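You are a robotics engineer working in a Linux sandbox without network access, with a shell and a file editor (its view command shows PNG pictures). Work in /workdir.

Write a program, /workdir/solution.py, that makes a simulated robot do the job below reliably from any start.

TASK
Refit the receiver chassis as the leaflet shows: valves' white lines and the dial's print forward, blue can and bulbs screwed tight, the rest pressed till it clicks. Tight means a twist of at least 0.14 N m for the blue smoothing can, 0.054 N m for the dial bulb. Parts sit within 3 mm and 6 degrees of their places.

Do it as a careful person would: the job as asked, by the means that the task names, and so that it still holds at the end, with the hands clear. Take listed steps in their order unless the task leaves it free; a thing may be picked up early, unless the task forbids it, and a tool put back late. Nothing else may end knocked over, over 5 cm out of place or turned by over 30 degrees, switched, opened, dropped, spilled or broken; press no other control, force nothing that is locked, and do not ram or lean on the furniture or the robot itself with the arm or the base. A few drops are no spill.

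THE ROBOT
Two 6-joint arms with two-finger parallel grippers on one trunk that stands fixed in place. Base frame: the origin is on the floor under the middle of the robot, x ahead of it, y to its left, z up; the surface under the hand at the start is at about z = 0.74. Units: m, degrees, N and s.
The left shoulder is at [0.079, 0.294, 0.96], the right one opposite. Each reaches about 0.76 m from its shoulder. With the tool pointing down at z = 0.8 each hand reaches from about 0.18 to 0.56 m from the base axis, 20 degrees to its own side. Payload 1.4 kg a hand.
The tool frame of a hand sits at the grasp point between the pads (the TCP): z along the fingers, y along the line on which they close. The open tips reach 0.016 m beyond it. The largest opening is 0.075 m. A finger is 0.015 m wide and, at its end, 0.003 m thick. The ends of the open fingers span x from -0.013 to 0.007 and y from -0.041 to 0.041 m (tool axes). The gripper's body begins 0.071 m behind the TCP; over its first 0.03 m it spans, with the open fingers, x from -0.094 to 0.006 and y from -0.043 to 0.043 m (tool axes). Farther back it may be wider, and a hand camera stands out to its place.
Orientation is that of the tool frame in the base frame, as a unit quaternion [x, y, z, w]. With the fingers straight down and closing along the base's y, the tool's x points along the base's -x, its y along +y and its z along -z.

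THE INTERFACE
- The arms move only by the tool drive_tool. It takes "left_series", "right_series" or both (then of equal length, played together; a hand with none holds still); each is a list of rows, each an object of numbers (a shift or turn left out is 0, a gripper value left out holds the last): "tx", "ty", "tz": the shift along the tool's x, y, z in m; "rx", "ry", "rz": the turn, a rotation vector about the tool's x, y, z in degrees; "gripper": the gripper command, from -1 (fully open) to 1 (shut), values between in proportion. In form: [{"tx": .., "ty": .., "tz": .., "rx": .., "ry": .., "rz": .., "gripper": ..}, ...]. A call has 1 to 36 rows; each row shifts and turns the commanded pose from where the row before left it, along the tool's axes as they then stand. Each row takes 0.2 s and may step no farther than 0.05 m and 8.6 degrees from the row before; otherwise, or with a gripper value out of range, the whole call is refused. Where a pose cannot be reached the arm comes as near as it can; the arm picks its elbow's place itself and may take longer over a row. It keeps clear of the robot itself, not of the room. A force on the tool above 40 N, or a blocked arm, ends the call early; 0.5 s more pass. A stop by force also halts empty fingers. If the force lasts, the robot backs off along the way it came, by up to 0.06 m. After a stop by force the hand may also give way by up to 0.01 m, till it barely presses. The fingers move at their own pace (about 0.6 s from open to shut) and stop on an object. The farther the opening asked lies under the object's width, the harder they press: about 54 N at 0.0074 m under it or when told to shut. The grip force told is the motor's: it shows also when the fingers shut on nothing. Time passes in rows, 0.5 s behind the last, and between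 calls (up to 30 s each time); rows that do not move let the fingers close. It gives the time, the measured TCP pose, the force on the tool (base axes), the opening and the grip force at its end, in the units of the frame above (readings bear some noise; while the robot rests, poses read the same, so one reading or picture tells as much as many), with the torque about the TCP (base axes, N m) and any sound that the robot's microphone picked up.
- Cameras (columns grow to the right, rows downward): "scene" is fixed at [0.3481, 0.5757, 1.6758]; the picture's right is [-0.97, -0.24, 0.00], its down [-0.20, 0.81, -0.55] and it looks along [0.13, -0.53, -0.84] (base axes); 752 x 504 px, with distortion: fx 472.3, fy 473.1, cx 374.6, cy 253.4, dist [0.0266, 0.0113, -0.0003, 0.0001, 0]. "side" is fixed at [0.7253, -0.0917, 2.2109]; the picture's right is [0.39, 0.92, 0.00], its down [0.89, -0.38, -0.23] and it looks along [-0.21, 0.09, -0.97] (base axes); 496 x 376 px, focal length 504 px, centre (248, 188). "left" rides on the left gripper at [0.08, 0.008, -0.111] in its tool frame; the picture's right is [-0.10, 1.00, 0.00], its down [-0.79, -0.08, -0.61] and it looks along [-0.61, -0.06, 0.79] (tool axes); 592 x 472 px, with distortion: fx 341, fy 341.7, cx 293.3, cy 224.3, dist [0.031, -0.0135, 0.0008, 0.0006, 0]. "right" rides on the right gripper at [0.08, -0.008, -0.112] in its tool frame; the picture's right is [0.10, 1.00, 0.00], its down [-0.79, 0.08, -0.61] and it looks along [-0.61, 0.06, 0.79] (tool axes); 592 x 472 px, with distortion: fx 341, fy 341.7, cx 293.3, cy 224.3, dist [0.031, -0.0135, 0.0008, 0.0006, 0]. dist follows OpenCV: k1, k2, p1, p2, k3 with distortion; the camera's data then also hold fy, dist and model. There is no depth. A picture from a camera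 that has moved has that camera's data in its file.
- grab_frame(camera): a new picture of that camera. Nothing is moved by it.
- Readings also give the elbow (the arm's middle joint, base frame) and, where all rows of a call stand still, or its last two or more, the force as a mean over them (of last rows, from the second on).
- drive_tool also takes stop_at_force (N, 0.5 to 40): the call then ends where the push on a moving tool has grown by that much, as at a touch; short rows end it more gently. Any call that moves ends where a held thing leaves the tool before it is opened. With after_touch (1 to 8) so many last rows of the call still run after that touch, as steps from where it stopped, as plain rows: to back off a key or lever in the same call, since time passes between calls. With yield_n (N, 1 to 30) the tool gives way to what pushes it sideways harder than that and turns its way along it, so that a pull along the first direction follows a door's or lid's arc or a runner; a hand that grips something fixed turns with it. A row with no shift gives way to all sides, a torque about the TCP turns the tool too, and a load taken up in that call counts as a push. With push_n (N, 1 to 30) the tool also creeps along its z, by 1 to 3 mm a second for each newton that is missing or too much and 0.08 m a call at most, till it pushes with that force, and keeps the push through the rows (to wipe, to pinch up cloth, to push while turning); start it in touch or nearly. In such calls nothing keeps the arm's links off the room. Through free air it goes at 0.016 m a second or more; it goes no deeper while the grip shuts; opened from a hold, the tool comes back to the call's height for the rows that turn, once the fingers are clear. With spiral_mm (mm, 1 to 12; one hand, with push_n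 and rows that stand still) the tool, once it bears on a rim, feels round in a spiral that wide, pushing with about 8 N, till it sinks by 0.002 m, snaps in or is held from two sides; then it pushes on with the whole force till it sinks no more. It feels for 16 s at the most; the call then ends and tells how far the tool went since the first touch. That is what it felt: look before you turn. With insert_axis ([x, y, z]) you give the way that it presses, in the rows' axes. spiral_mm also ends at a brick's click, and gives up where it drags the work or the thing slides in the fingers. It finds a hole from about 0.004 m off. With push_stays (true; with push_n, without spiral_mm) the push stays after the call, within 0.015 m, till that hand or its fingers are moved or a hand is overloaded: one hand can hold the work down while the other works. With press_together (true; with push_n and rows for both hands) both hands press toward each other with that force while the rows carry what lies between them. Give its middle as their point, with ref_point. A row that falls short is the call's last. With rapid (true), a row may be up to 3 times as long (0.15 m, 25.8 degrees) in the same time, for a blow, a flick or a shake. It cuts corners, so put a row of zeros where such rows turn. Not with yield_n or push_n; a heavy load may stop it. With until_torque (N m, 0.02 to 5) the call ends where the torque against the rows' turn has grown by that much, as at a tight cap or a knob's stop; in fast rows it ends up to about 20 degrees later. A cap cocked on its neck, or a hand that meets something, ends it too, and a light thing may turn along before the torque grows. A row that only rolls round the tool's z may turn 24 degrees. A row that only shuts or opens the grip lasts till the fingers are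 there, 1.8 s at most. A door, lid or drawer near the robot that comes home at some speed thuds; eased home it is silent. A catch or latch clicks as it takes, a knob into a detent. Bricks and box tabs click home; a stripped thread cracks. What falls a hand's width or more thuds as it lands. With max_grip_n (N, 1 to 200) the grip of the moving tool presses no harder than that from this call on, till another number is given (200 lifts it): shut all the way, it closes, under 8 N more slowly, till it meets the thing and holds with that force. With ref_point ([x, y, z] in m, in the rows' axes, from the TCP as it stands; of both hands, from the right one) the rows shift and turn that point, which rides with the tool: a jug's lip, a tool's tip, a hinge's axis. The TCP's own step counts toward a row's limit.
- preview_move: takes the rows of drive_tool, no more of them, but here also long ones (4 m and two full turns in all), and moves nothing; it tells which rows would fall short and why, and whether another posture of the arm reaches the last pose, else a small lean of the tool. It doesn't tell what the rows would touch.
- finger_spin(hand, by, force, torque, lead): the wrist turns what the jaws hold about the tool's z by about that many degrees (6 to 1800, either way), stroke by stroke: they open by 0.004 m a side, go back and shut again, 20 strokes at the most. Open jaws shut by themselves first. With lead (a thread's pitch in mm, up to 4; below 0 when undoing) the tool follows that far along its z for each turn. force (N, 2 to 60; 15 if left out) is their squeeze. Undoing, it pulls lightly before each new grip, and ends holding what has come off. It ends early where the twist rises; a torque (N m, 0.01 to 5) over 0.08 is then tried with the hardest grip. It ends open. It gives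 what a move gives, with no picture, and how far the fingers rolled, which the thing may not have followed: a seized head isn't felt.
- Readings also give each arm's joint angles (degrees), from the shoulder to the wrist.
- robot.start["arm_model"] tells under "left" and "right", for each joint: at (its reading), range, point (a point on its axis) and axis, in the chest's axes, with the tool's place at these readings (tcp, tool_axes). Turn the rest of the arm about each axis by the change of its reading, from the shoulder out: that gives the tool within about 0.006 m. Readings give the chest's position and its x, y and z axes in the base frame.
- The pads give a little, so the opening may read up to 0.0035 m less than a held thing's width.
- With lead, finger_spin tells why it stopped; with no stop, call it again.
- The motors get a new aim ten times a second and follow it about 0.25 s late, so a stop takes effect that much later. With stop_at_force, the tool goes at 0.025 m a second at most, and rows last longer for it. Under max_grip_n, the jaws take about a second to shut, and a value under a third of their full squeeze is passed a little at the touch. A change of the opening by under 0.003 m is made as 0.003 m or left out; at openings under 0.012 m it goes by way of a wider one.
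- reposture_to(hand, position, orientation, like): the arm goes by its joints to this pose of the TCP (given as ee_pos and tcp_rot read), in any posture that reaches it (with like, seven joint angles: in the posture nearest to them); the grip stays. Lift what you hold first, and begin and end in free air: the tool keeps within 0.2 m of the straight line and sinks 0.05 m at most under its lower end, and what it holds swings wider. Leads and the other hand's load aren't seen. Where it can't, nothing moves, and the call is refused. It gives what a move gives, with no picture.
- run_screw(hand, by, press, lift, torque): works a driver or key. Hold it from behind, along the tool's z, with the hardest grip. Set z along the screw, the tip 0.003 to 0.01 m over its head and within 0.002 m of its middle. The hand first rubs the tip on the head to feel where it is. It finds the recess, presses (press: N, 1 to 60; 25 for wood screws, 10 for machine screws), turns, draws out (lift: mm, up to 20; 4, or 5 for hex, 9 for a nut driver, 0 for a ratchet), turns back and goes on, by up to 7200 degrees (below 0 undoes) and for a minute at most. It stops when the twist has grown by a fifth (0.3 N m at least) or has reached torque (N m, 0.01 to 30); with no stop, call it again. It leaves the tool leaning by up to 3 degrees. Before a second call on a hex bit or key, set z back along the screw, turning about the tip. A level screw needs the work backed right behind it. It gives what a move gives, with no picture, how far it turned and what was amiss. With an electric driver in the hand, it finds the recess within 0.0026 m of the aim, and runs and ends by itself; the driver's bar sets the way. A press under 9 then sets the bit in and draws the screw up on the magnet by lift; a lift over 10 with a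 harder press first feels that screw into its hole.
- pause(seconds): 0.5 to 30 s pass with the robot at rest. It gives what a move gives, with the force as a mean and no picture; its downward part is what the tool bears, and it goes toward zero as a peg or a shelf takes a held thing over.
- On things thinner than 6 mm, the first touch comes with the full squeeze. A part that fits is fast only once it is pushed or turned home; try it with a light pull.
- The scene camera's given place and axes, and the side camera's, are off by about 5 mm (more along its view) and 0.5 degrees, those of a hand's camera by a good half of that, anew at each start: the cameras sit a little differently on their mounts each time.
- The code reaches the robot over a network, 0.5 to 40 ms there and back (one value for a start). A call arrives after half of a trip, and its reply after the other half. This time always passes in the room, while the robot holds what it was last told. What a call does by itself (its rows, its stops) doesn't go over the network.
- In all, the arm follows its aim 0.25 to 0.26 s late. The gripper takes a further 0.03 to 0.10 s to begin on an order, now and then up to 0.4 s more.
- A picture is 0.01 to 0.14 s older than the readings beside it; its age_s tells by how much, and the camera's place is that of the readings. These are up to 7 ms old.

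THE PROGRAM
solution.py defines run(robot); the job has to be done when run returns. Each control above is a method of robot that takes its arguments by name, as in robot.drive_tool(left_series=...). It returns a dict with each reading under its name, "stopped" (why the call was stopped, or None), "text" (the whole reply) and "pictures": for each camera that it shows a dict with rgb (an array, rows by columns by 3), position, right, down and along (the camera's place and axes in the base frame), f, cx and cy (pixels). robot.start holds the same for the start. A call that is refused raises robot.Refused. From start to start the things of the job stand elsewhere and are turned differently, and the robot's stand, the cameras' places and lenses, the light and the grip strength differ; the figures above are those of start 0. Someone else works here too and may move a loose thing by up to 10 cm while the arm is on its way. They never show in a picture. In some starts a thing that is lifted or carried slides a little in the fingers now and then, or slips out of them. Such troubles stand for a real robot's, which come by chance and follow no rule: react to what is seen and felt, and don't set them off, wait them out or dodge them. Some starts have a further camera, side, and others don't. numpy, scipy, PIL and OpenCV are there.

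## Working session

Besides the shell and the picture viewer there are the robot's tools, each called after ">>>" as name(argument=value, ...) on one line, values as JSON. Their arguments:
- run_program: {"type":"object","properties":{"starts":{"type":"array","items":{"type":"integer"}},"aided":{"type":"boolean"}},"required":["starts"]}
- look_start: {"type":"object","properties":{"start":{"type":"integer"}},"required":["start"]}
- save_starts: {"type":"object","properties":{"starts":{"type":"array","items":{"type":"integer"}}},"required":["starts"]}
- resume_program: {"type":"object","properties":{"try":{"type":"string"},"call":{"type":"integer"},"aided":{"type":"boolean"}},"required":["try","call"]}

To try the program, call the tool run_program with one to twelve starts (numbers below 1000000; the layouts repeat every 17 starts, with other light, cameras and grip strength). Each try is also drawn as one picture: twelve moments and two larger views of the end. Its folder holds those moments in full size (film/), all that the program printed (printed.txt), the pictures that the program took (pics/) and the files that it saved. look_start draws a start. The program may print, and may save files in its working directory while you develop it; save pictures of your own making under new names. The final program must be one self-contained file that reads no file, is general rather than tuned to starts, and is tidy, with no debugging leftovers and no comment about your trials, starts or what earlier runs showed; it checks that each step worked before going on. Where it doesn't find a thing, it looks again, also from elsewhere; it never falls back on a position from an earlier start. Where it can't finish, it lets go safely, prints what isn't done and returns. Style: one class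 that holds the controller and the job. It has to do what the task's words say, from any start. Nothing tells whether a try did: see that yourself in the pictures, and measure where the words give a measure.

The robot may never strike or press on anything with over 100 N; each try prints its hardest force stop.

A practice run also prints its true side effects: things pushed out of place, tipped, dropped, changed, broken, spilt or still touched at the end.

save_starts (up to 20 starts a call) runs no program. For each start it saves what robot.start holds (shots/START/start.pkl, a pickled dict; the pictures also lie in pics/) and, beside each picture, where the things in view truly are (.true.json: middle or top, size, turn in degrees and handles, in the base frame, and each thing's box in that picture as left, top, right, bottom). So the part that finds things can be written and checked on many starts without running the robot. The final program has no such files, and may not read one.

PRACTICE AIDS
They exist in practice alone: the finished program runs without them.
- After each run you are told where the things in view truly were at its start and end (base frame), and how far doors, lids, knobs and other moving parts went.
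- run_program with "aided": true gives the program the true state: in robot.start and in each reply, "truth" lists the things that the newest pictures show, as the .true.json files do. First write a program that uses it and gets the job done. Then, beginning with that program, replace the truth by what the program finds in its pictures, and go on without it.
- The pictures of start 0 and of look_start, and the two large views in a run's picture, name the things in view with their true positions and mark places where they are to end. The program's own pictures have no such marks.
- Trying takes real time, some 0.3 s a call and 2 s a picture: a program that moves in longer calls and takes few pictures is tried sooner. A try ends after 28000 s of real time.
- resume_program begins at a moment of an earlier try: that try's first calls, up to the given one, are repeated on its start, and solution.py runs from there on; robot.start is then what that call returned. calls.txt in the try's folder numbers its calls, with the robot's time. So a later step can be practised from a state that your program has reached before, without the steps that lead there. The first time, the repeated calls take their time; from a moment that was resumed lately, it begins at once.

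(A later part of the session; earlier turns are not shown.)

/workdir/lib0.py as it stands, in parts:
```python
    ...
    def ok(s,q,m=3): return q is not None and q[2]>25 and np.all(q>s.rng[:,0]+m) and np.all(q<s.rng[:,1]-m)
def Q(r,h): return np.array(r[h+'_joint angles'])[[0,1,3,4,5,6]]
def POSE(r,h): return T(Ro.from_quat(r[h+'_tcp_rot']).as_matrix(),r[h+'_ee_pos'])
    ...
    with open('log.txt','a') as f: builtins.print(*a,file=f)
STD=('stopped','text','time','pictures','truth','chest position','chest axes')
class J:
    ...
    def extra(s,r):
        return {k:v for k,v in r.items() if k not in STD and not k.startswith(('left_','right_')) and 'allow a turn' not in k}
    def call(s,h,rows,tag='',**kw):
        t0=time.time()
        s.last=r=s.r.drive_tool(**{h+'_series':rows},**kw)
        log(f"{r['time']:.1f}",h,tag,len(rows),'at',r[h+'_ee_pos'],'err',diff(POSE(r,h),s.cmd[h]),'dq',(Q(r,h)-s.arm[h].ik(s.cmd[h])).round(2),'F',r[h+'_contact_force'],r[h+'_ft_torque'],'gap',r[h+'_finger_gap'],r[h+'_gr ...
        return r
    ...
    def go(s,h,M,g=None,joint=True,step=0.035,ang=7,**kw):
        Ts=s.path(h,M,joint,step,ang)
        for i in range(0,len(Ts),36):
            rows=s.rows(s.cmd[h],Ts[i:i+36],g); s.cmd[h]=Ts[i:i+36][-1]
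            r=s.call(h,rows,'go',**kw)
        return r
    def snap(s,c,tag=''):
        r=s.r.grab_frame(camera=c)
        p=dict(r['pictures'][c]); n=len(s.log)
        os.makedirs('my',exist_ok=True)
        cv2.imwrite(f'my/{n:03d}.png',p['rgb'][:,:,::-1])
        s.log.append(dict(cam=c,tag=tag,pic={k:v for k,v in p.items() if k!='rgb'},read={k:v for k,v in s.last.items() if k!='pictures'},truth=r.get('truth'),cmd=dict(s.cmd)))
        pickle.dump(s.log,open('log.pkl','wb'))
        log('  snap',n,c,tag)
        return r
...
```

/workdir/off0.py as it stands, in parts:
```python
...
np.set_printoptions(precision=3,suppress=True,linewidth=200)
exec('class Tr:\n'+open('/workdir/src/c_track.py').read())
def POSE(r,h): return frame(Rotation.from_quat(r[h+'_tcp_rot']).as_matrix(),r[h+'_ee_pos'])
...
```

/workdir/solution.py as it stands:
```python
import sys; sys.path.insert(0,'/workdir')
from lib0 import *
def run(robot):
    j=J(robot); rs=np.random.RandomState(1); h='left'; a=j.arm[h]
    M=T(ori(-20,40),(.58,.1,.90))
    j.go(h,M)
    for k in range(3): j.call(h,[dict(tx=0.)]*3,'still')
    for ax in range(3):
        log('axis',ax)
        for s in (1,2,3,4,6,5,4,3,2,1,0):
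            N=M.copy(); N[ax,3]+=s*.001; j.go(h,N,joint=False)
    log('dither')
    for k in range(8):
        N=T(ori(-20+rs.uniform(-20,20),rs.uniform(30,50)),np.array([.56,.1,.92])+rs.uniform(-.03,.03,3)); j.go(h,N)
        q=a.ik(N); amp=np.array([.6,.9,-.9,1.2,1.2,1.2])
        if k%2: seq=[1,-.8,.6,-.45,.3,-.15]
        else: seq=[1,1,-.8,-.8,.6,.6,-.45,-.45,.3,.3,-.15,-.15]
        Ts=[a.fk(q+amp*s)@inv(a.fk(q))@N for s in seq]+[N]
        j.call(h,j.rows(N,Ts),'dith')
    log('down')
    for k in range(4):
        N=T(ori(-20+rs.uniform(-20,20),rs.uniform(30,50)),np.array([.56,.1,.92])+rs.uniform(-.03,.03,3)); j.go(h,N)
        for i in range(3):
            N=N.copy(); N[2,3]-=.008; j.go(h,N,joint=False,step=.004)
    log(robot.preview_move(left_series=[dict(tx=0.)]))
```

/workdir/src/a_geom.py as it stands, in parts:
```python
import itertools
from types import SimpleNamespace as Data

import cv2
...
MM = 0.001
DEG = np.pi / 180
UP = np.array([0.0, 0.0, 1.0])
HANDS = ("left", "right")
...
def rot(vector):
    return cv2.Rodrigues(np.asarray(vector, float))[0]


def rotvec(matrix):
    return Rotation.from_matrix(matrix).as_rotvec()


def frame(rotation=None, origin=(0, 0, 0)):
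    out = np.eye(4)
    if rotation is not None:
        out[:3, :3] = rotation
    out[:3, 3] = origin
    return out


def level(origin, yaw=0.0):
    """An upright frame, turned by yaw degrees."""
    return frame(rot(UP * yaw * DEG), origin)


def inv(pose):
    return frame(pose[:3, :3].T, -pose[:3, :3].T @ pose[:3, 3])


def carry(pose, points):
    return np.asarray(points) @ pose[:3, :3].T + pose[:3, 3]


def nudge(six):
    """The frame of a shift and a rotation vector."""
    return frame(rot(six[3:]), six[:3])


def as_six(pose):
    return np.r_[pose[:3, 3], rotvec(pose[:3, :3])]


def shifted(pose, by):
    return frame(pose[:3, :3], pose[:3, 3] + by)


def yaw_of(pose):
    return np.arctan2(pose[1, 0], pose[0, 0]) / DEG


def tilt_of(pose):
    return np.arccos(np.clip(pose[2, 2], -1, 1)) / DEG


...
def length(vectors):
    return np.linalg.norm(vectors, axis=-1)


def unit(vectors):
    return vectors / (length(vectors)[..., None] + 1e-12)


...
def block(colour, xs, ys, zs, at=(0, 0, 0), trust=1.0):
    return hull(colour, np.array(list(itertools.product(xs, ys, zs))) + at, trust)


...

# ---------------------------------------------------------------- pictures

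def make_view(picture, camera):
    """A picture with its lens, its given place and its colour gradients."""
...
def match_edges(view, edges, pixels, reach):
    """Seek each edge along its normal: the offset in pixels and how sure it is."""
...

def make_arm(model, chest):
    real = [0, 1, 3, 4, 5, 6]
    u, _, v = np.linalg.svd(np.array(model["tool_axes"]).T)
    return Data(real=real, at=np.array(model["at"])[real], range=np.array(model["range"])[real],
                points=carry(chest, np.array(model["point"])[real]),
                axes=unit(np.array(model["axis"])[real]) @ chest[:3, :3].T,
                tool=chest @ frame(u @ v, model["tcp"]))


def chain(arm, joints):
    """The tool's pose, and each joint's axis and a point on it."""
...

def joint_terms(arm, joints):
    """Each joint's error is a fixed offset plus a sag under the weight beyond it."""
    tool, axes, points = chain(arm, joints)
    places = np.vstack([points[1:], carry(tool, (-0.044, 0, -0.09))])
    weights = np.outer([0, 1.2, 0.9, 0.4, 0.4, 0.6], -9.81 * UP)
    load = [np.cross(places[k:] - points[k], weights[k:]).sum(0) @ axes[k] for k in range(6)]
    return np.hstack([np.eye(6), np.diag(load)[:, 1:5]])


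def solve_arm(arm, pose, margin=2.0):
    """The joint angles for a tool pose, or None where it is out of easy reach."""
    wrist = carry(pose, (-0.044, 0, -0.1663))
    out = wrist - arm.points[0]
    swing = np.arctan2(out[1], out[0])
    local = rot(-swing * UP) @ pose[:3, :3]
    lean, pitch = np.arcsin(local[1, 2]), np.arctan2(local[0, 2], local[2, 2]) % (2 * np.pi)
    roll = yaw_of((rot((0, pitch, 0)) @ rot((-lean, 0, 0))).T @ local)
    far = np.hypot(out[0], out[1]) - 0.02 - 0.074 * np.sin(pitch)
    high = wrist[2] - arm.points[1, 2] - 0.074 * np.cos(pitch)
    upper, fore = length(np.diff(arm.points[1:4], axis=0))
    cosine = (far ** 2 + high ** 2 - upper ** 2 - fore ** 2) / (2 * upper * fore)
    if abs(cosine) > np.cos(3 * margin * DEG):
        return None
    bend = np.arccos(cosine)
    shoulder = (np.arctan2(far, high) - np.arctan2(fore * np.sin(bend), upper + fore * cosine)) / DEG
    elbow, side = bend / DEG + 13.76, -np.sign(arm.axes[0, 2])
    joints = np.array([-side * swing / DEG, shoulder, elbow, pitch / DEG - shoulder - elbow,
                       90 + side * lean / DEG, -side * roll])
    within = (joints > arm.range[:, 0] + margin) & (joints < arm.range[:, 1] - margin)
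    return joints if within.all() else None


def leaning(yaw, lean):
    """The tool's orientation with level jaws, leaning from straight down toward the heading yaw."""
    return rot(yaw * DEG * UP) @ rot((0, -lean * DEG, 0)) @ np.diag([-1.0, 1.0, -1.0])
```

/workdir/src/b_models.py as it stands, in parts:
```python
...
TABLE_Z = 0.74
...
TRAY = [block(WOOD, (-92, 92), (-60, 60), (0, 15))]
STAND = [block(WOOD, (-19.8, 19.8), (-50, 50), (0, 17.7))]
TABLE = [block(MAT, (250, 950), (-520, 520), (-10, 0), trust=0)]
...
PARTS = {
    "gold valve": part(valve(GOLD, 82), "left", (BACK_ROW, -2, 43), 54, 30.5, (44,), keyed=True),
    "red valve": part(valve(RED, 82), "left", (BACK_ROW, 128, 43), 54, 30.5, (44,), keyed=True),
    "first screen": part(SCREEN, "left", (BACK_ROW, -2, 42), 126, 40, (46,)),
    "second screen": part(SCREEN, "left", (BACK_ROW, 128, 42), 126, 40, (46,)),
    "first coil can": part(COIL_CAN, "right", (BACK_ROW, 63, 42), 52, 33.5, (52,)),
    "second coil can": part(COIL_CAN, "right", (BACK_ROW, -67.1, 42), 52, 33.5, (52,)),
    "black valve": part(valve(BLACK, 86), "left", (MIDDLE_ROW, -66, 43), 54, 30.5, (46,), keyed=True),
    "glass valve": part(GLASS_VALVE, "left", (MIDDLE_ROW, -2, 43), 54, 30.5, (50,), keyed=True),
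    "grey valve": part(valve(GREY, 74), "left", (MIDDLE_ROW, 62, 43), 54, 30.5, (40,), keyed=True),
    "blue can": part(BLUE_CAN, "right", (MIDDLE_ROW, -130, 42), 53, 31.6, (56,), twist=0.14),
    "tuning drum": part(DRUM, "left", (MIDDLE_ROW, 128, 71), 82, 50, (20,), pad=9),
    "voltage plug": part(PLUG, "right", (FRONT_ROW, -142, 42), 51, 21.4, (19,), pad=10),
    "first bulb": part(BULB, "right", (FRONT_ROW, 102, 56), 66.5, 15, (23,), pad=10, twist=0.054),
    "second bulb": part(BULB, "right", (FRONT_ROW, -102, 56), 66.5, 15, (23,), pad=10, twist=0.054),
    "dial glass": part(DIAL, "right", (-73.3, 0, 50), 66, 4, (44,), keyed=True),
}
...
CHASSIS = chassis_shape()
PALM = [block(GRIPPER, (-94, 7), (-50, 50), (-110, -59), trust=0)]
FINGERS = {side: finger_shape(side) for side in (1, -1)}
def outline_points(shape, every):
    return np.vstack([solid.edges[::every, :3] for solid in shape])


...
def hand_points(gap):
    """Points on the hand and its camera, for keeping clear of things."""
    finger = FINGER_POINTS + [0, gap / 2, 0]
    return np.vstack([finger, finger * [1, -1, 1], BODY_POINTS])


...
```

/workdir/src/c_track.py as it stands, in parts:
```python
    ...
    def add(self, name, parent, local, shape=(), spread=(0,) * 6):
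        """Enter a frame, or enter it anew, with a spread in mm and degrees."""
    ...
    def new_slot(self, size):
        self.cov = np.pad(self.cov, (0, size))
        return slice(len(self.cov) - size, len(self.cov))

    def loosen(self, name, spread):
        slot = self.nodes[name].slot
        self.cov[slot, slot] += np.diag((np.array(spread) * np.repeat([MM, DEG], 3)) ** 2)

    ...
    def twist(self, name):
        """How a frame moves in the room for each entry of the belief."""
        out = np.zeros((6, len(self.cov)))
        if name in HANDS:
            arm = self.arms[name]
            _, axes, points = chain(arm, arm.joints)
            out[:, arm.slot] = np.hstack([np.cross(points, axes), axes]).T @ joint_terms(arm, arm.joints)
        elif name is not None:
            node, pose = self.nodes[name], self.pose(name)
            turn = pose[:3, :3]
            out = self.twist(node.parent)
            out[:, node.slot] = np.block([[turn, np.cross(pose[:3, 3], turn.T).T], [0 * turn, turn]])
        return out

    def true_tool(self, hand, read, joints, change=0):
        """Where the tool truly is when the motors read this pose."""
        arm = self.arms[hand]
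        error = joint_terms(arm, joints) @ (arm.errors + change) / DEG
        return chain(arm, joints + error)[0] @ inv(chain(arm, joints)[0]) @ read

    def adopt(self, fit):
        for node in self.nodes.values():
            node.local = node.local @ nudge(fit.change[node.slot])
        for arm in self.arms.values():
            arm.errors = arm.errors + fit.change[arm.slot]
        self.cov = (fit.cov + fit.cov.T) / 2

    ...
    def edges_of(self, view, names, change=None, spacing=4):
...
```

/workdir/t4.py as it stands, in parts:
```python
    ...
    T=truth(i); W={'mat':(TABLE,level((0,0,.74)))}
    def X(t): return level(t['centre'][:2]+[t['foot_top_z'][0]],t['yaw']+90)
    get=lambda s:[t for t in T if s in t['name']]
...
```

```bash
cd /workdir; cat > src/c0_head.py <<'E'


class Trouble(Exception):
    """A step did not work out."""


class ChassisRefit:
    """Sees the bench, drives both arms and fits the parts in the leaflet's order."""

    def __init__(self, robot):
        self.robot = robot
        self.nodes, self.arms, self.cov = {}, {}, np.zeros((0, 0))
        self.done = []
        start = robot.start
        chest = frame(np.array(start["chest axes"]).T, start["chest position"])
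        self.add("table", None, level((0, 0, TABLE_Z)), TABLE)
        for hand in HANDS:
            arm = self.arms[hand] = make_arm(start["arm_model"][hand], chest)
            arm.slot, arm.errors = self.new_slot(len(ARM_SPREAD)), ARM_ERRORS.copy()
            self.cov[arm.slot, arm.slot] = np.diag(ARM_SPREAD ** 2)
            arm.aim = arm.read = reading(start, hand)
            arm.mount = inv(arm.read) @ make_view(start["pictures"][hand], hand).pose
            arm.holds = None
            self.add(hand + " flange", hand, np.eye(4), spread=(1.2, 1.2, 1.2, 0.2, 0.2, 0.2))
            self.add(hand + " hand", hand + " flange", np.eye(4), PALM, PLAY)
            self.add(hand + " camera", hand + " hand", arm.mount, spread=(2.5, 2.5, 3, 0.3, 0.3, 0.3))
        self.take(start)

E
cat > src/d_move.py <<'E'
    # ------------------------------------------------------------ moving

    def take(self, reply):
        """Take in new readings. The farther a hand has moved, the less is known of its play."""
        self.reply = reply
        for hand, arm in self.arms.items():
            moved = as_six(inv(arm.read) @ reading(reply, hand))
            arm.read, arm.gap = reading(reply, hand), reply[hand + "_finger_gap"]
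            arm.joints = np.array(reply[hand + "_joint angles"])[arm.real]
            kept = np.exp(-length(moved[:3]) / 0.08 - length(moved[3:]) / 0.5)
            node = self.nodes[hand + " hand"]
            node.local = nudge(kept * as_six(node.local))
            self.cov[node.slot] *= kept
            self.cov[:, node.slot] *= kept
            self.loosen(hand + " hand", PLAY * np.sqrt(1.02 - kept ** 2))
            for side, name in zip(FINGERS, fingers_of(hand)):
                self.add(name, hand + " hand", level((0, side * arm.gap / 2, 0)), FINGERS[side])

    def aim_for(self, hand, pose):
        """What the motors have to read for the hand truly to be at this pose."""
        arm = self.arms[hand]
        wanted = pose @ inv(self.nodes[hand + " flange"].local @ self.nodes[hand + " hand"].local)
        aim = wanted @ inv(self.true_tool(hand, arm.read, arm.joints)) @ arm.read
        for _ in range(3):
            aim = wanted @ inv(self.true_tool(hand, aim, solve_arm(arm, aim)[0])) @ aim
        return aim

    def slack(self, hand, pose):
        """How many degrees the joints have to spare at this pose."""
        return solve_arm(self.arms[hand], self.aim_for(hand, pose))[1]

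    def drive(self, hand, aims, gap=None, **options):
        """Send the arm through these motor poses, one row each."""
        arm = self.arms[hand]
        for first in range(0, len(aims), 36):
            rows, last = [], arm.aim
            for aim in aims[first:first + 36]:
                step = as_six(inv(last) @ aim) / np.repeat([1, DEG], 3)
                rows.append(dict(zip(("tx", "ty", "tz", "rx", "ry", "rz"), step.tolist())))
                if gap is not None:
                    rows[-1]["gripper"] = float(np.clip(1 - 2 * gap / 0.075, -1, 1))
                last = aim
            self.take(self.robot.drive_tool(**{hand + "_series": rows}, **options))
            cut_short = self.reply["stopped"] or "out of reach" in self.reply["text"]
            arm.aim = arm.read if cut_short or "push_n" in options else last
            if cut_short:
                break
        return self.reply

    def shake(self, hand, aim):
        """A fading wiggle of the joints about a pose, which lets their friction go."""
        arm = self.arms[hand]
        joints = solve_arm(arm, aim)[0]
        rest = inv(chain(arm, joints)[0]) @ aim
        return [chain(arm, joints + WIGGLE * size)[0] @ rest for size in (1, -0.8, 0.6, -0.45, 0.3, -0.15, 0)]

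    def move(self, hand, pose, gap=None, settle=False, step=0.012):
        """Move the hand straight to a true pose."""
        aim = self.aim_for(hand, pose)
        aims = straight(self.arms[hand].aim, aim, step)
        return self.drive(hand, aims + (self.shake(hand, aim) if settle else []), gap)

    def set_gap(self, hand, gap, force=200):
        return self.drive(hand, [self.arms[hand].aim], gap, max_grip_n=force)

    def obstacles(self, but=()):
        return [(node.shape, inv(self.pose(name))) for name, node in self.nodes.items()
                if len(node.shape) and name not in but and not (node.parent or "").startswith(HANDS)]

    def carried_points(self, hand, gap):
        points, held = hand_points(gap), self.arms[hand].holds
        if held:
            points = np.vstack([points, carry(self.nodes[held].local, outline_points(PARTS[held].shape, 6))])
        return points

    def travel(self, hand, pose, gap=None, settle=False):
        """Go to a true pose through free air, by the lowest way that keeps clear of all things."""
        arm = self.arms[hand]
        obstacles = self.obstacles()
        points = self.carried_points(hand, max(arm.gap, gap or 0))
        goal = self.aim_for(hand, pose)

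        def room(aims):
            true = [self.true_tool(hand, aim, solve_arm(arm, aim)[0]) for aim in aims]
            return np.array([clearance(obstacles, carry(tool, points)) for tool in true])

        best = None
        for rise in (None, 0.0, 0.02, 0.04, 0.07, 0.1, 0.13, 0.16):
            ends = [arm.aim, goal]
            if rise is not None:
                ends = [raised(arm, end, max(arm.aim[2, 3], goal[2, 3]) + rise) for end in ends]
            legs = [(straight, arm.aim, ends[0]), (partial(swung, arm), *ends), (straight, ends[1], goal)]
            way = [arm.aim] + [aim for make, a, b in legs for aim in make(a, b, 0.012, 5)]
            free = room(way)
            walked = np.cumsum([0] + [length(b[:3, 3] - a[:3, 3]) for a, b in zip(way, way[1:])])
            wanted = np.minimum(np.minimum(free[0] + 0.2 * walked, free[-1] + 0.2 * (walked[-1] - walked)), 0.022)
            spare = (free - wanted).min()
            if best is None or spare > best[0]:
                best = spare, legs
            if spare > -0.003:
                break
        aims = []
        for (make, a, b), step in zip(best[1], (0.02, 0.035, 0.02)):
            if length(as_six(inv(a) @ b)) > 1e-4:
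                aims += make(a, b, step) + [b]
        self.drive(hand, aims[:-1] + (self.shake(hand, goal) if settle else []), gap)

    def park(self, hand):
        side = 1 if hand == "left" else -1
        self.travel(hand, frame(leaning(0, 15), (0.26, side * 0.31, 0.98)))

    # ------------------------------------------------------------ looking

    def picture(self, camera):
        view = make_view(self.robot.grab_frame(camera=camera)["pictures"][camera], camera)
        if camera in HANDS:
            self.arms[camera].read = view.pose @ inv(self.arms[camera].mount)
        return view

    def standing(self):
        """The things that are on the bench, not in a hand."""
        return [name for name, node in self.nodes.items()
                if len(node.shape) and not (node.parent or "").startswith(HANDS)]

    def update(self, view, names, least=0.3, **options):
        """Fit the things to the picture and believe the result if it is good."""
        fit = self.fit(view, names, **options)
        if fit is None or fit.score < least:
            return None
        self.adopt(fit)
        return fit

    def look(self, hand):
        view = self.picture(hand)
        held = self.arms[hand].holds
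        self.update(view, fingers_of(hand), 0.45)
        view.bench = self.update(view, self.standing())
        view.held = self.update(view, [held]) if held else None
        return view

E
python - <<'E'
s=open('/workdir/src/a_geom.py').read()
s=s.replace("import itertools\n","import itertools\nfrom functools import partial\n")
s=s[:s.index('def joint_terms')]+'''def joint_terms(arm, joints):
    """Each joint's error is a fixed offset plus a sag under the weight beyond it."""
    tool, axes, points = chain(arm, joints)
    places = np.vstack([points[1:], carry(tool, (-0.044, 0, -0.09))])
    weights = 9.81 * np.triu(np.tile([0, 1.2, 0.9, 0.4, 0.4, 0.6], (6, 1)))
    lever = weights @ places - weights.sum(1)[:, None] * points
    load = lever[:, 0] * axes[:, 1] - lever[:, 1] * axes[:, 0]
    return np.hstack([np.eye(6), np.diag(load)[:, 1:5]])


def solve_arm(arm, pose):
    """The joint angles for a tool pose, and the degrees to spare (below 0: out of reach)."""
    wrist = carry(pose, (-0.044, 0, -0.1663))
    out = wrist - arm.points[0]
    swing = np.arctan2(out[1], out[0])
    local = rot(-swing * UP) @ pose[:3, :3]
    lean, pitch = np.arcsin(np.clip(local[1, 2], -1, 1)), np.arctan2(local[0, 2], local[2, 2]) % (2 * np.pi)
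    roll = yaw_of((rot((0, pitch, 0)) @ rot((-lean, 0, 0))).T @ local)
    far = np.hypot(out[0], out[1]) - 0.02 - 0.074 * np.sin(pitch)
    high = wrist[2] - arm.points[1, 2] - 0.074 * np.cos(pitch)
    upper, fore = length(np.diff(arm.points[1:4], axis=0))
    cosine = (far ** 2 + high ** 2 - upper ** 2 - fore ** 2) / (2 * upper * fore)
    bend = np.arccos(np.clip(cosine, -1, 1))
    shoulder = (np.arctan2(far, high) - np.arctan2(fore * np.sin(bend), upper + fore * np.cos(bend))) / DEG
    elbow, side = bend / DEG + 13.76, -np.sign(arm.axes[0, 2])
    joints = np.array([-side * swing / DEG, shoulder, elbow, pitch / DEG - shoulder - elbow,
                       90 + side * lean / DEG, -side * roll])
    return joints, min((joints - arm.range[:, 0]).min(), (arm.range[:, 1] - joints).min(), bend / DEG / 3 - 1)


def leaning(yaw, lean):
    """The tool's orientation with level jaws, leaning from straight down toward the heading yaw."""
    return rot(yaw * DEG * UP) @ rot((0, -lean * DEG, 0)) @ np.diag([-1.0, 1.0, -1.0])


def reading(reply, hand):
    return frame(Rotation.from_quat(reply[hand + "_tcp_rot"]).as_matrix(), reply[hand + "_ee_pos"])


def fingers_of(hand):
    return [hand + " first finger", hand + " second finger"]


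def straight(start, end, step, turn=7):
    """Poses on the straight way, at most step metres and turn degrees apart."""
    shift, spin = end[:3, 3] - start[:3, 3], rotvec(end[:3, :3] @ start[:3, :3].T)
    count = int(max(length(shift) / step, length(spin) / DEG / turn)) + 1
    return [frame(rot(spin * u) @ start[:3, :3], start[:3, 3] + shift * u)
            for u in np.arange(1, count + 1) / count]


def swung(arm, start, end, step, turn=7):
    """Poses on the way that turns all joints evenly."""
    first, last = solve_arm(arm, start)[0], solve_arm(arm, end)[0]
    way = [start] + [chain(arm, joints)[0] for joints in np.linspace(first, last, 120)[1:-1]] + [end]
    poses = [start]
    for here, beyond in zip(way, way[1:]):
        six = as_six(inv(poses[-1]) @ beyond)
        if length(six[:3]) > step or length(six[3:]) > turn * DEG:
            poses += straight(poses[-1], here, step, turn)
    return poses[1:] + straight(poses[-1], end, step, turn)


def raised(arm, pose, height):
    """The pose lifted to a height, leaning out or in as far as the reach there demands."""
    lifted = shifted(pose, UP * (height - pose[2, 3]))
    axis = unit(np.cross(pose[:3, 3] - arm.points[0], UP))
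    tried = [frame(rot(axis * lean * DEG) @ pose[:3, :3], lifted[:3, 3])
             for lean in sorted(range(-45, 46, 3), key=abs)]
    slack = np.array([solve_arm(arm, pose)[1] for pose in tried])
    return tried[np.minimum(slack, 3).argmax()]
'''
s=s.replace('''def make_arm(model''','''# An arm's errors: six joint offsets, four sags (per N m), and the misalignment of its foot.
ARM_ERRORS = np.r_[np.zeros(6), np.array([0.04, 0.12, 0.3, 1.2]) * DEG, np.zeros(6)]
ARM_SPREAD = np.r_[np.array([0.7, 0.7, 1, 1.5, 1.8, 2, 0.05, 0.1, 0.3, 0.7]) * DEG, [2.5 * MM] * 3, [0.7 * DEG] * 3]
PLAY = np.array([0.8, 1.0, 0.8, 0.2, 0.2, 0.2])
WIGGLE = np.array([0.6, 0.9, -0.9, 1.2, 1.2, 1.2])


def make_arm(model''')
open('/workdir/src/a_geom.py','w').write(s)
s=open('/workdir/src/c_track.py').read()
s=s.replace('''            out[:, arm.slot] = np.hstack([np.cross(points, axes), axes]).T @ joint_terms(arm, arm.joints)
        elif name is not None:
            node, pose = self.nodes[name], self.pose(name)
            turn = pose[:3, :3]
            out = self.twist(node.parent)
            out[:, node.slot] = np.block([[turn, np.cross(pose[:3, 3], turn.T).T], [0 * turn, turn]])
''','''            by_joints = np.hstack([np.cross(points, axes), axes]).T @ joint_terms(arm, arm.joints)
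            out[:, arm.slot] = np.hstack([by_joints, adjoint(level(arm.points[0]))])
        elif name is not None:
            out = self.twist(self.nodes[name].parent)
            out[:, self.nodes[name].slot] = adjoint(self.pose(name))
''').replace('''        error = joint_terms(arm, joints) @ (arm.errors + change) / DEG
        return chain(arm, joints + error)[0] @ inv(chain(arm, joints)[0]) @ read
''','''        errors, foot = arm.errors + change, level(arm.points[0])
        bent = chain(arm, joints + joint_terms(arm, joints) @ errors[:10] / DEG)[0]
        return foot @ nudge(errors[10:]) @ inv(foot) @ bent @ inv(chain(arm, joints)[0]) @ read
''')
open('/workdir/src/c_track.py','w').write(s)
s=open('/workdir/src/a_geom.py').read()
s=s.replace('''def shifted(''','''def adjoint(pose):
    """Turns a small nudge of this frame into the same motion in the room's axes."""
    turn = pose[:3, :3]
    return np.block([[turn, np.cross(pose[:3, 3], turn.T).T], [0 * turn, turn]])


def shifted(''')
open('/workdir/src/a_geom.py','w').write(s)
E
cat > dev.py <<'E'
# development harness: logging, overlays, checkpoints.  exec'd after the sources.
import os,pickle,time,traceback,re
np.set_printoptions(precision=2,suppress=True,linewidth=200)
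U6=np.repeat([MM,DEG],3)
def fm(x,n=1): return '['+' '.join(f'{v:.{n}f}' for v in np.ravel(x))+']'
def log(*a):
    with open('log.txt','a') as f: print(*a,file=f)
def diff(A,B): return fm(np.r_[(A[:3,3]-B[:3,3])*1000,rotvec(A[:3,:3]@B[:3,:3].T)/DEG])
STD=('stopped','text','time','pictures','truth','chest position','chest axes','taken')
class Spy:
    def __init__(s,r): s.r=r; s.start=r.start; s.Refused=r.Refused; s.n=0; s.truth=r.start.get('truth'); s.pic=None
    def __getattr__(s,k):
        def f(**kw):
            try: r=getattr(s.r,k)(**kw)
            except s.Refused as e: log('REFUSED',k,e); raise
            s.n+=1
            if k=='grab_frame': s.truth=r.get('truth'); s.pic=r['pictures'][kw['camera']]
            return r
        return f
def overlay(t,v,names=None,sc=1.5):
    im=cv2.resize((255*(np.clip(v.image[:,:,::-1],0,255)/255)**.75).astype(np.uint8),None,fx=sc,fy=sc,interpolation=cv2.INTER_CUBIC)
    ed=t.edges_of(v,names or [n for n,x in t.nodes.items() if len(x.shape)],spacing=4)
    if ed:
        off,sure=match_edges(v,ed,ed.pixels,3)
        for p,o,s in zip(ed.pixels,off,sure):
            cv2.circle(im,tuple(np.round(((p+.5)*sc-.5)*16).astype(int)),12,(0,255,0) if s>0 and abs(o)<1 else (255,0,255),-1,cv2.LINE_AA,4)
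    return im[::-1,::-1].copy() if v.camera.startswith(HANDS) else im
class Dev(ChassisRefit):
    def __init__(s,robot):
        os.makedirs('my',exist_ok=True); s.lastview=None
        super().__init__(Spy(robot))
    def state(s):
        d={k:v for k,v in vars(s).items() if k not in('robot','lastview')}
        d['nodes']={n:Data(**{**vars(x),'shape':shape_key(x.shape)}) for n,x in s.nodes.items()}
        return d
    def restore(s,f):
        d=pickle.load(open(f,'rb')); d=d.get('state',d)
        for x in d['nodes'].values(): x.shape=all_shapes()[x.shape] if isinstance(x.shape,str) else x.shape
        vars(s).update(d)
    def mark(s,tag):
        s.flush(); pickle.dump(s.state(),open(f'my/ck{s.robot.n}.pkl','wb')); log(f'=== {tag} (call {s.robot.n})')
    def resume(s,run,n):
        s.restore(f'/workdir/runs/{run}/my/ck{n}.pkl'); s.robot.n=n
    def flush(s):
        if s.lastview is not None:
            n,v=s.lastview; s.lastview=None
            if OVERLAYS: cv2.imwrite(f'my/o{n:03d}.jpg',overlay(s,v),[1,88])
    def drive(s,h,aims,gap=None,**o):
        s.flush(); r=super().drive(h,aims,gap,**o); a=s.arms[h]
        if not len(aims): return r
        ex={k:v for k,v in r.items() if k not in STD and not k.startswith(('left_','right_')) and 'allow a turn' not in k}
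        log(f"{s.robot.n} {r['time']:.0f}s",h[0],len(aims),fm(a.read[:3,3]*1000),'err',diff(a.read,aims[-1]),'F',fm(r[h+'_contact_force'],0),fm(r[h+'_ft_torque'],2),'gap',round(a.gap*1000,1),r[h+'_gripper_force'],r['stopped'] or '',ex or '')
        return r
    def picture(s,c):
        s.flush(); v=super().picture(c); s.lastview=(s.robot.n,v)
        p=dict(s.robot.pic); p['rgb']=cv2.imencode('.png',p['rgb'])[1]
        pickle.dump(dict(state=s.state(),pic=p,cam=c,truth=s.robot.truth),open(f'my/p{s.robot.n:03d}.pkl','wb'))
        return v
    def fit(s,v,names,*a,**k):
        f=super().fit(v,names,*a,**k)
        if 'finger' not in names[0] or not f or f.score<.5: log(f'   fit p{s.robot.n}',names[0] if len(names)<3 else 'many',f and f'{f.score:.2f} n={f.count:.0f}',' '.join(f'{n}:{e:.2f}' for n,e in f.each.items() if e<.35) if f and len(names)>2 else '')
        return f
    def true(s,name):
        k=name.replace('first ','').replace('second ','').replace('blue can','blue'); X=s.pose(name)
        ts=[t for t in s.robot.truth or [] if k in t['name']]
        if not ts: return log('   true',name,'unseen')
        t=min(ts,key=lambda t:length(t['centre'][:2]-X[:2,3])); h=SIZE[k]
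        log('   true',name,fm(np.array(t['centre'])*1000,0),'foot/top',t['foot_top_z'],'yaw',t['yaw']+90,'tilt',t['tilt'],'| believed',fm(carry(X,(0,0,h*MM/2))*1000),f'yaw {yaw_of(X):.1f} tilt {tilt_of(X):.1f}',{k:v for k,v in t.items() if k not in('name','centre','size','yaw','tilt','foot_top_z','box')} or '')
    def from_truth(s,i):
        import json,glob
        T={}
        for f in glob.glob(f'/workdir/shots/{i%17}/pics/*.true.json'):
            for t in json.load(open(f))['things']: T[(t['name'],tuple(t['centre']))]=t
        X=lambda t:level(t['centre'][:2]+[t['foot_top_z'][0]],t['yaw']+90); W={}
        get=lambda k:sorted([t for t in T.values() if k in t['name']],key=lambda t:-t['centre'][1])
        for n in PARTS: W[n]=X(get(n.replace('first ','').replace('second ','').replace('blue can','blue'))[-1 if 'second' in n else 0])
        S=(1,1,0,0,0,.5)
        s.add('chassis',None,X(get('chassis')[0])@level((.011,0,0)),CHASSIS,S)
        s.add('valve tray',None,level(np.r_[(W['red valve'][:2,3]+W['grey valve'][:2,3])/2,.74],yaw_of(W['tuning drum'])),TRAY,S)
        s.add('can tray',None,level(np.r_[(W['blue can'][:2,3]+W['voltage plug'][:2,3])/2,.74],yaw_of(W['blue can'])),TRAY,S)
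        s.add('dial stand',None,shifted(W['dial glass'],-.006*UP),STAND,S)
        for n,p in PARTS.items():
            par=None if 'screen' in n else 'dial stand' if 'dial' in n else 'valve tray' if p.hand=='left' else 'can tray'
            s.add(n,par,inv(s.pose(par))@W[n],p.shape,(.6,.6,0,0,0,0))
SIZE={'gold valve':82,'red valve':82,'screen':62,'coil can':66,'black valve':86,'glass valve':92,'grey valve':74,'blue':70,'tuning drum':24,'voltage plug':25,'bulb':31,'dial glass':56}
OVERLAYS=True
def all_shapes():
    d={k:v for k,v in globals().items() if k.isupper() and isinstance(v,list) and v and isinstance(v[0],Data)}
    d.update({n:p.shape for n,p in PARTS.items()}); d.update({f'f{k}':v for k,v in FINGERS.items()}); return d
def shape_key(sh):
    for k,v in all_shapes().items():
        if v is sh: return k
    return sh
E
cat > build.sh <<'E'
#!/bin/bash
# build.sh [extra files appended]
cd /workdir; cat src/a_geom.py src/b_models.py src/c0_head.py src/c_track.py src/d_move.py $(ls src/[e-z]_*.py 2>/dev/null) > core.py; cat core.py "$@" > solution.py; python -m py_compile solution.py
E
chmod +x build.sh
cat > x1.py <<'E'
def grip_frame(p,lean,yaw,g=None): return frame(leaning(yaw,lean),(0,0,(g or p.grips[0])*MM))@frame(None,(.004,0,-p.pad*MM))
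def xpick(s,n,lean,yaw,force=200,g=None):
    p=PARTS[n]; h=p.hand; G=grip_frame(p,lean,yaw,g); gap=(p.width+18)*MM
    s.travel(h,shifted(s.pose(n)@G,UP*.045),gap); s.look(h)
    s.move(h,s.pose(n)@G,settle=True); s.look(h); log('grasp err',diff(s.pose(h+' hand'),s.pose(n)@G))
    s.set_gap(h,0,force)
    s.add(n,h+' hand',inv(s.pose(h+' hand'))@s.pose(n),p.shape,(1,1,1,1.5,1.5,0)); s.arms[h].holds=n
    s.look(h); s.true(n)
    s.move(h,shifted(s.pose(h+' hand'),UP*.03),step=.006); s.look(h); s.true(n)
def xhover(s,n,yaw=0,up=6):
    p=PARTS[n]; h=p.hand
    goal=lambda:s.pose('chassis')@level(np.r_[p.seat[:2],p.rim+up]*MM,yaw)
    s.travel(h,shifted(goal(),UP*.006)@inv(s.nodes[n].local))
    for i in range(4):
        s.loosen(n,(.5,.5,.5,.5,.5,0)); s.look(h); log('hover err',diff(s.pose(n),goal())); s.true(n)
        if i and length((s.pose(n)-goal())[:2,3])<.0007: break
        s.move(h,goal()@inv(s.nodes[n].local),settle=True)
def seat_err(s,n): log('SEAT',n,fm(as_six(inv(s.pose('chassis')@level(np.array(PARTS[n].seat)*MM))@s.pose(n))/U6),'in hand',fm(as_six(s.nodes[n].local)/U6))
def xlook(s,n):
    s.loosen(n,(1,1,1.5,1.5,1.5,0)); s.loosen(PARTS[n].hand+' hand',(1,1,1,.5,.5,.5)); s.look(PARTS[n].hand); seat_err(s,n); s.true(n)
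def xcal(s,h):
    k=1 if h=='left' else -1
    for x,y,z,yaw,lean in((.45,.2,.96,-15,10),(.48,.08,.92,-10,25)):
        s.travel(h,frame(leaning(k*yaw,lean),(x,k*y,z)),.075); s.look(h)
E
cat > x2.py <<'E'
def run(robot):
    s=Dev(robot); s.from_truth(2); s.park('right'); h='left'; xcal(s,h)
    n='gold valve'; xpick(s,n,35,10); xhover(s,n); s.mark('hover')
    a=s.arms[h]
    for i in range(14):
        s.drive(h,straight(a.aim,shifted(a.aim,-UP*.004),.003))
        if i%2: xlook(s,n)
        if s.reply['stopped'] or 'click' in s.reply['text']: break
    log(s.reply['text']); xlook(s,n)
E
./build.sh dev.py x1.py x2.py
```

```text
(no output)
```

>>> run_program(starts=[2], aided=true)

```text
start 2: the program crashed; ended at 0 s after 0 calls; force stops 0; side effects: none; picture: runs/006_start2/film.png
truly, at the start (base frame, m): receiver chassis middle [0.528, -0.003, 0.784], turned -87.0 degrees; black dial glass middle [0.461, -0.401, 0.774], turned -154.0 degrees; red valve middle [0.543, 0.222, 0.787], turned -64.0 degrees; gold valve middle [0.479, 0.221, 0.787], turned -124.0 degrees; grey valve middle [0.541, 0.288, 0.783], turned -79.0 degrees; glass valve middle [0.605, 0.289, 0.792], turned -104.0 degrees; black valve middle [0.607, 0.223, 0.789], turned -49.0 degrees; cream tuning drum middle [0.477, 0.287, 0.758], turned -89.0 degrees; copper coil can middle [0.562, -0.226, 0.779], turned -91.0 degrees; silver valve screen middle [0.453, 0.362, 0.771], turned -93.0 degrees; copper coil can middle [0.561, -0.292, 0.779], turned -91.0 degrees; silver valve screen middle [0.703, 0.371, 0.771], turned -78.0 degrees; blue smoothing can middle [0.497, -0.291, 0.781], turned -91.0 degrees; green voltage plug middle [0.498, -0.225, 0.758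], turned -91.0 degrees; dial bulb middle [0.434, -0.223, 0.761], turned -91.0 degrees; dial bulb middle [0.433, -0.289, 0.761], turned -91.0 degrees
truly, at the end (base frame, m): receiver chassis middle [0.528, -0.003, 0.784], turned -87.0 degrees; black dial glass middle [0.461, -0.401, 0.774], turned -154.0 degrees; red valve middle [0.543, 0.222, 0.787], turned -64.0 degrees; gold valve middle [0.479, 0.221, 0.787], turned -124.0 degrees; grey valve middle [0.541, 0.288, 0.783], turned -79.0 degrees; glass valve middle [0.605, 0.289, 0.792], turned -104.0 degrees; black valve middle [0.607, 0.223, 0.789], turned -49.0 degrees; cream tuning drum middle [0.477, 0.287, 0.758], turned -89.0 degrees; copper coil can middle [0.562, -0.226, 0.779], turned -91.0 degrees; silver valve screen middle [0.453, 0.362, 0.771], turned -93.0 degrees; copper coil can middle [0.561, -0.292, 0.779], turned -91.0 degrees; silver valve screen middle [0.703, 0.371, 0.771], turned -78.0 degrees; blue smoothing can middle [0.497, -0.291, 0.781], turned -91.0 degrees; green voltage plug middle [0.498, -0.225, 0.758], turned -91.0 degrees; dial bulb middle [0.434, -0.223, 0.761], turned -91.0 degrees; dial bulb middle [0.433, -0.289, 0.761], turned -91.0 degrees
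Traceback (most recent call last):
  File "solution.py", line 983, in run
    s=Dev(robot); s.from_truth(2); s.park('right'); h='left'; xcal(s,h)
                                   ~~~~~~^^^^^^^^^
  File "solution.py", line 834, in park
    self.travel(hand, frame(leaning(0, 15), (0.26, side * 0.31, 0.98)))
    ~~~~~~~~~~~^^^^^^^^^^^^^^^^^^^^^^^^^^^^^^^^^^^^^^^^^^^^^^^^^^^^^^^^
  File "solution.py", line 818, in travel
    free = room(way)
  File "solution.py", line 809, in room
    return np.array([clearance(obstacles, carry(tool, points)) for tool in true])
                     ^^^^^^^^^
NameError: name 'clearance' is not defined
```

```bash
cd /workdir; grep -v "^right_\|^chest" runs/006_start2/log.txt | cut -c1-260
```

```text
grep: runs/006_start2/log.txt: No such file or directory
```

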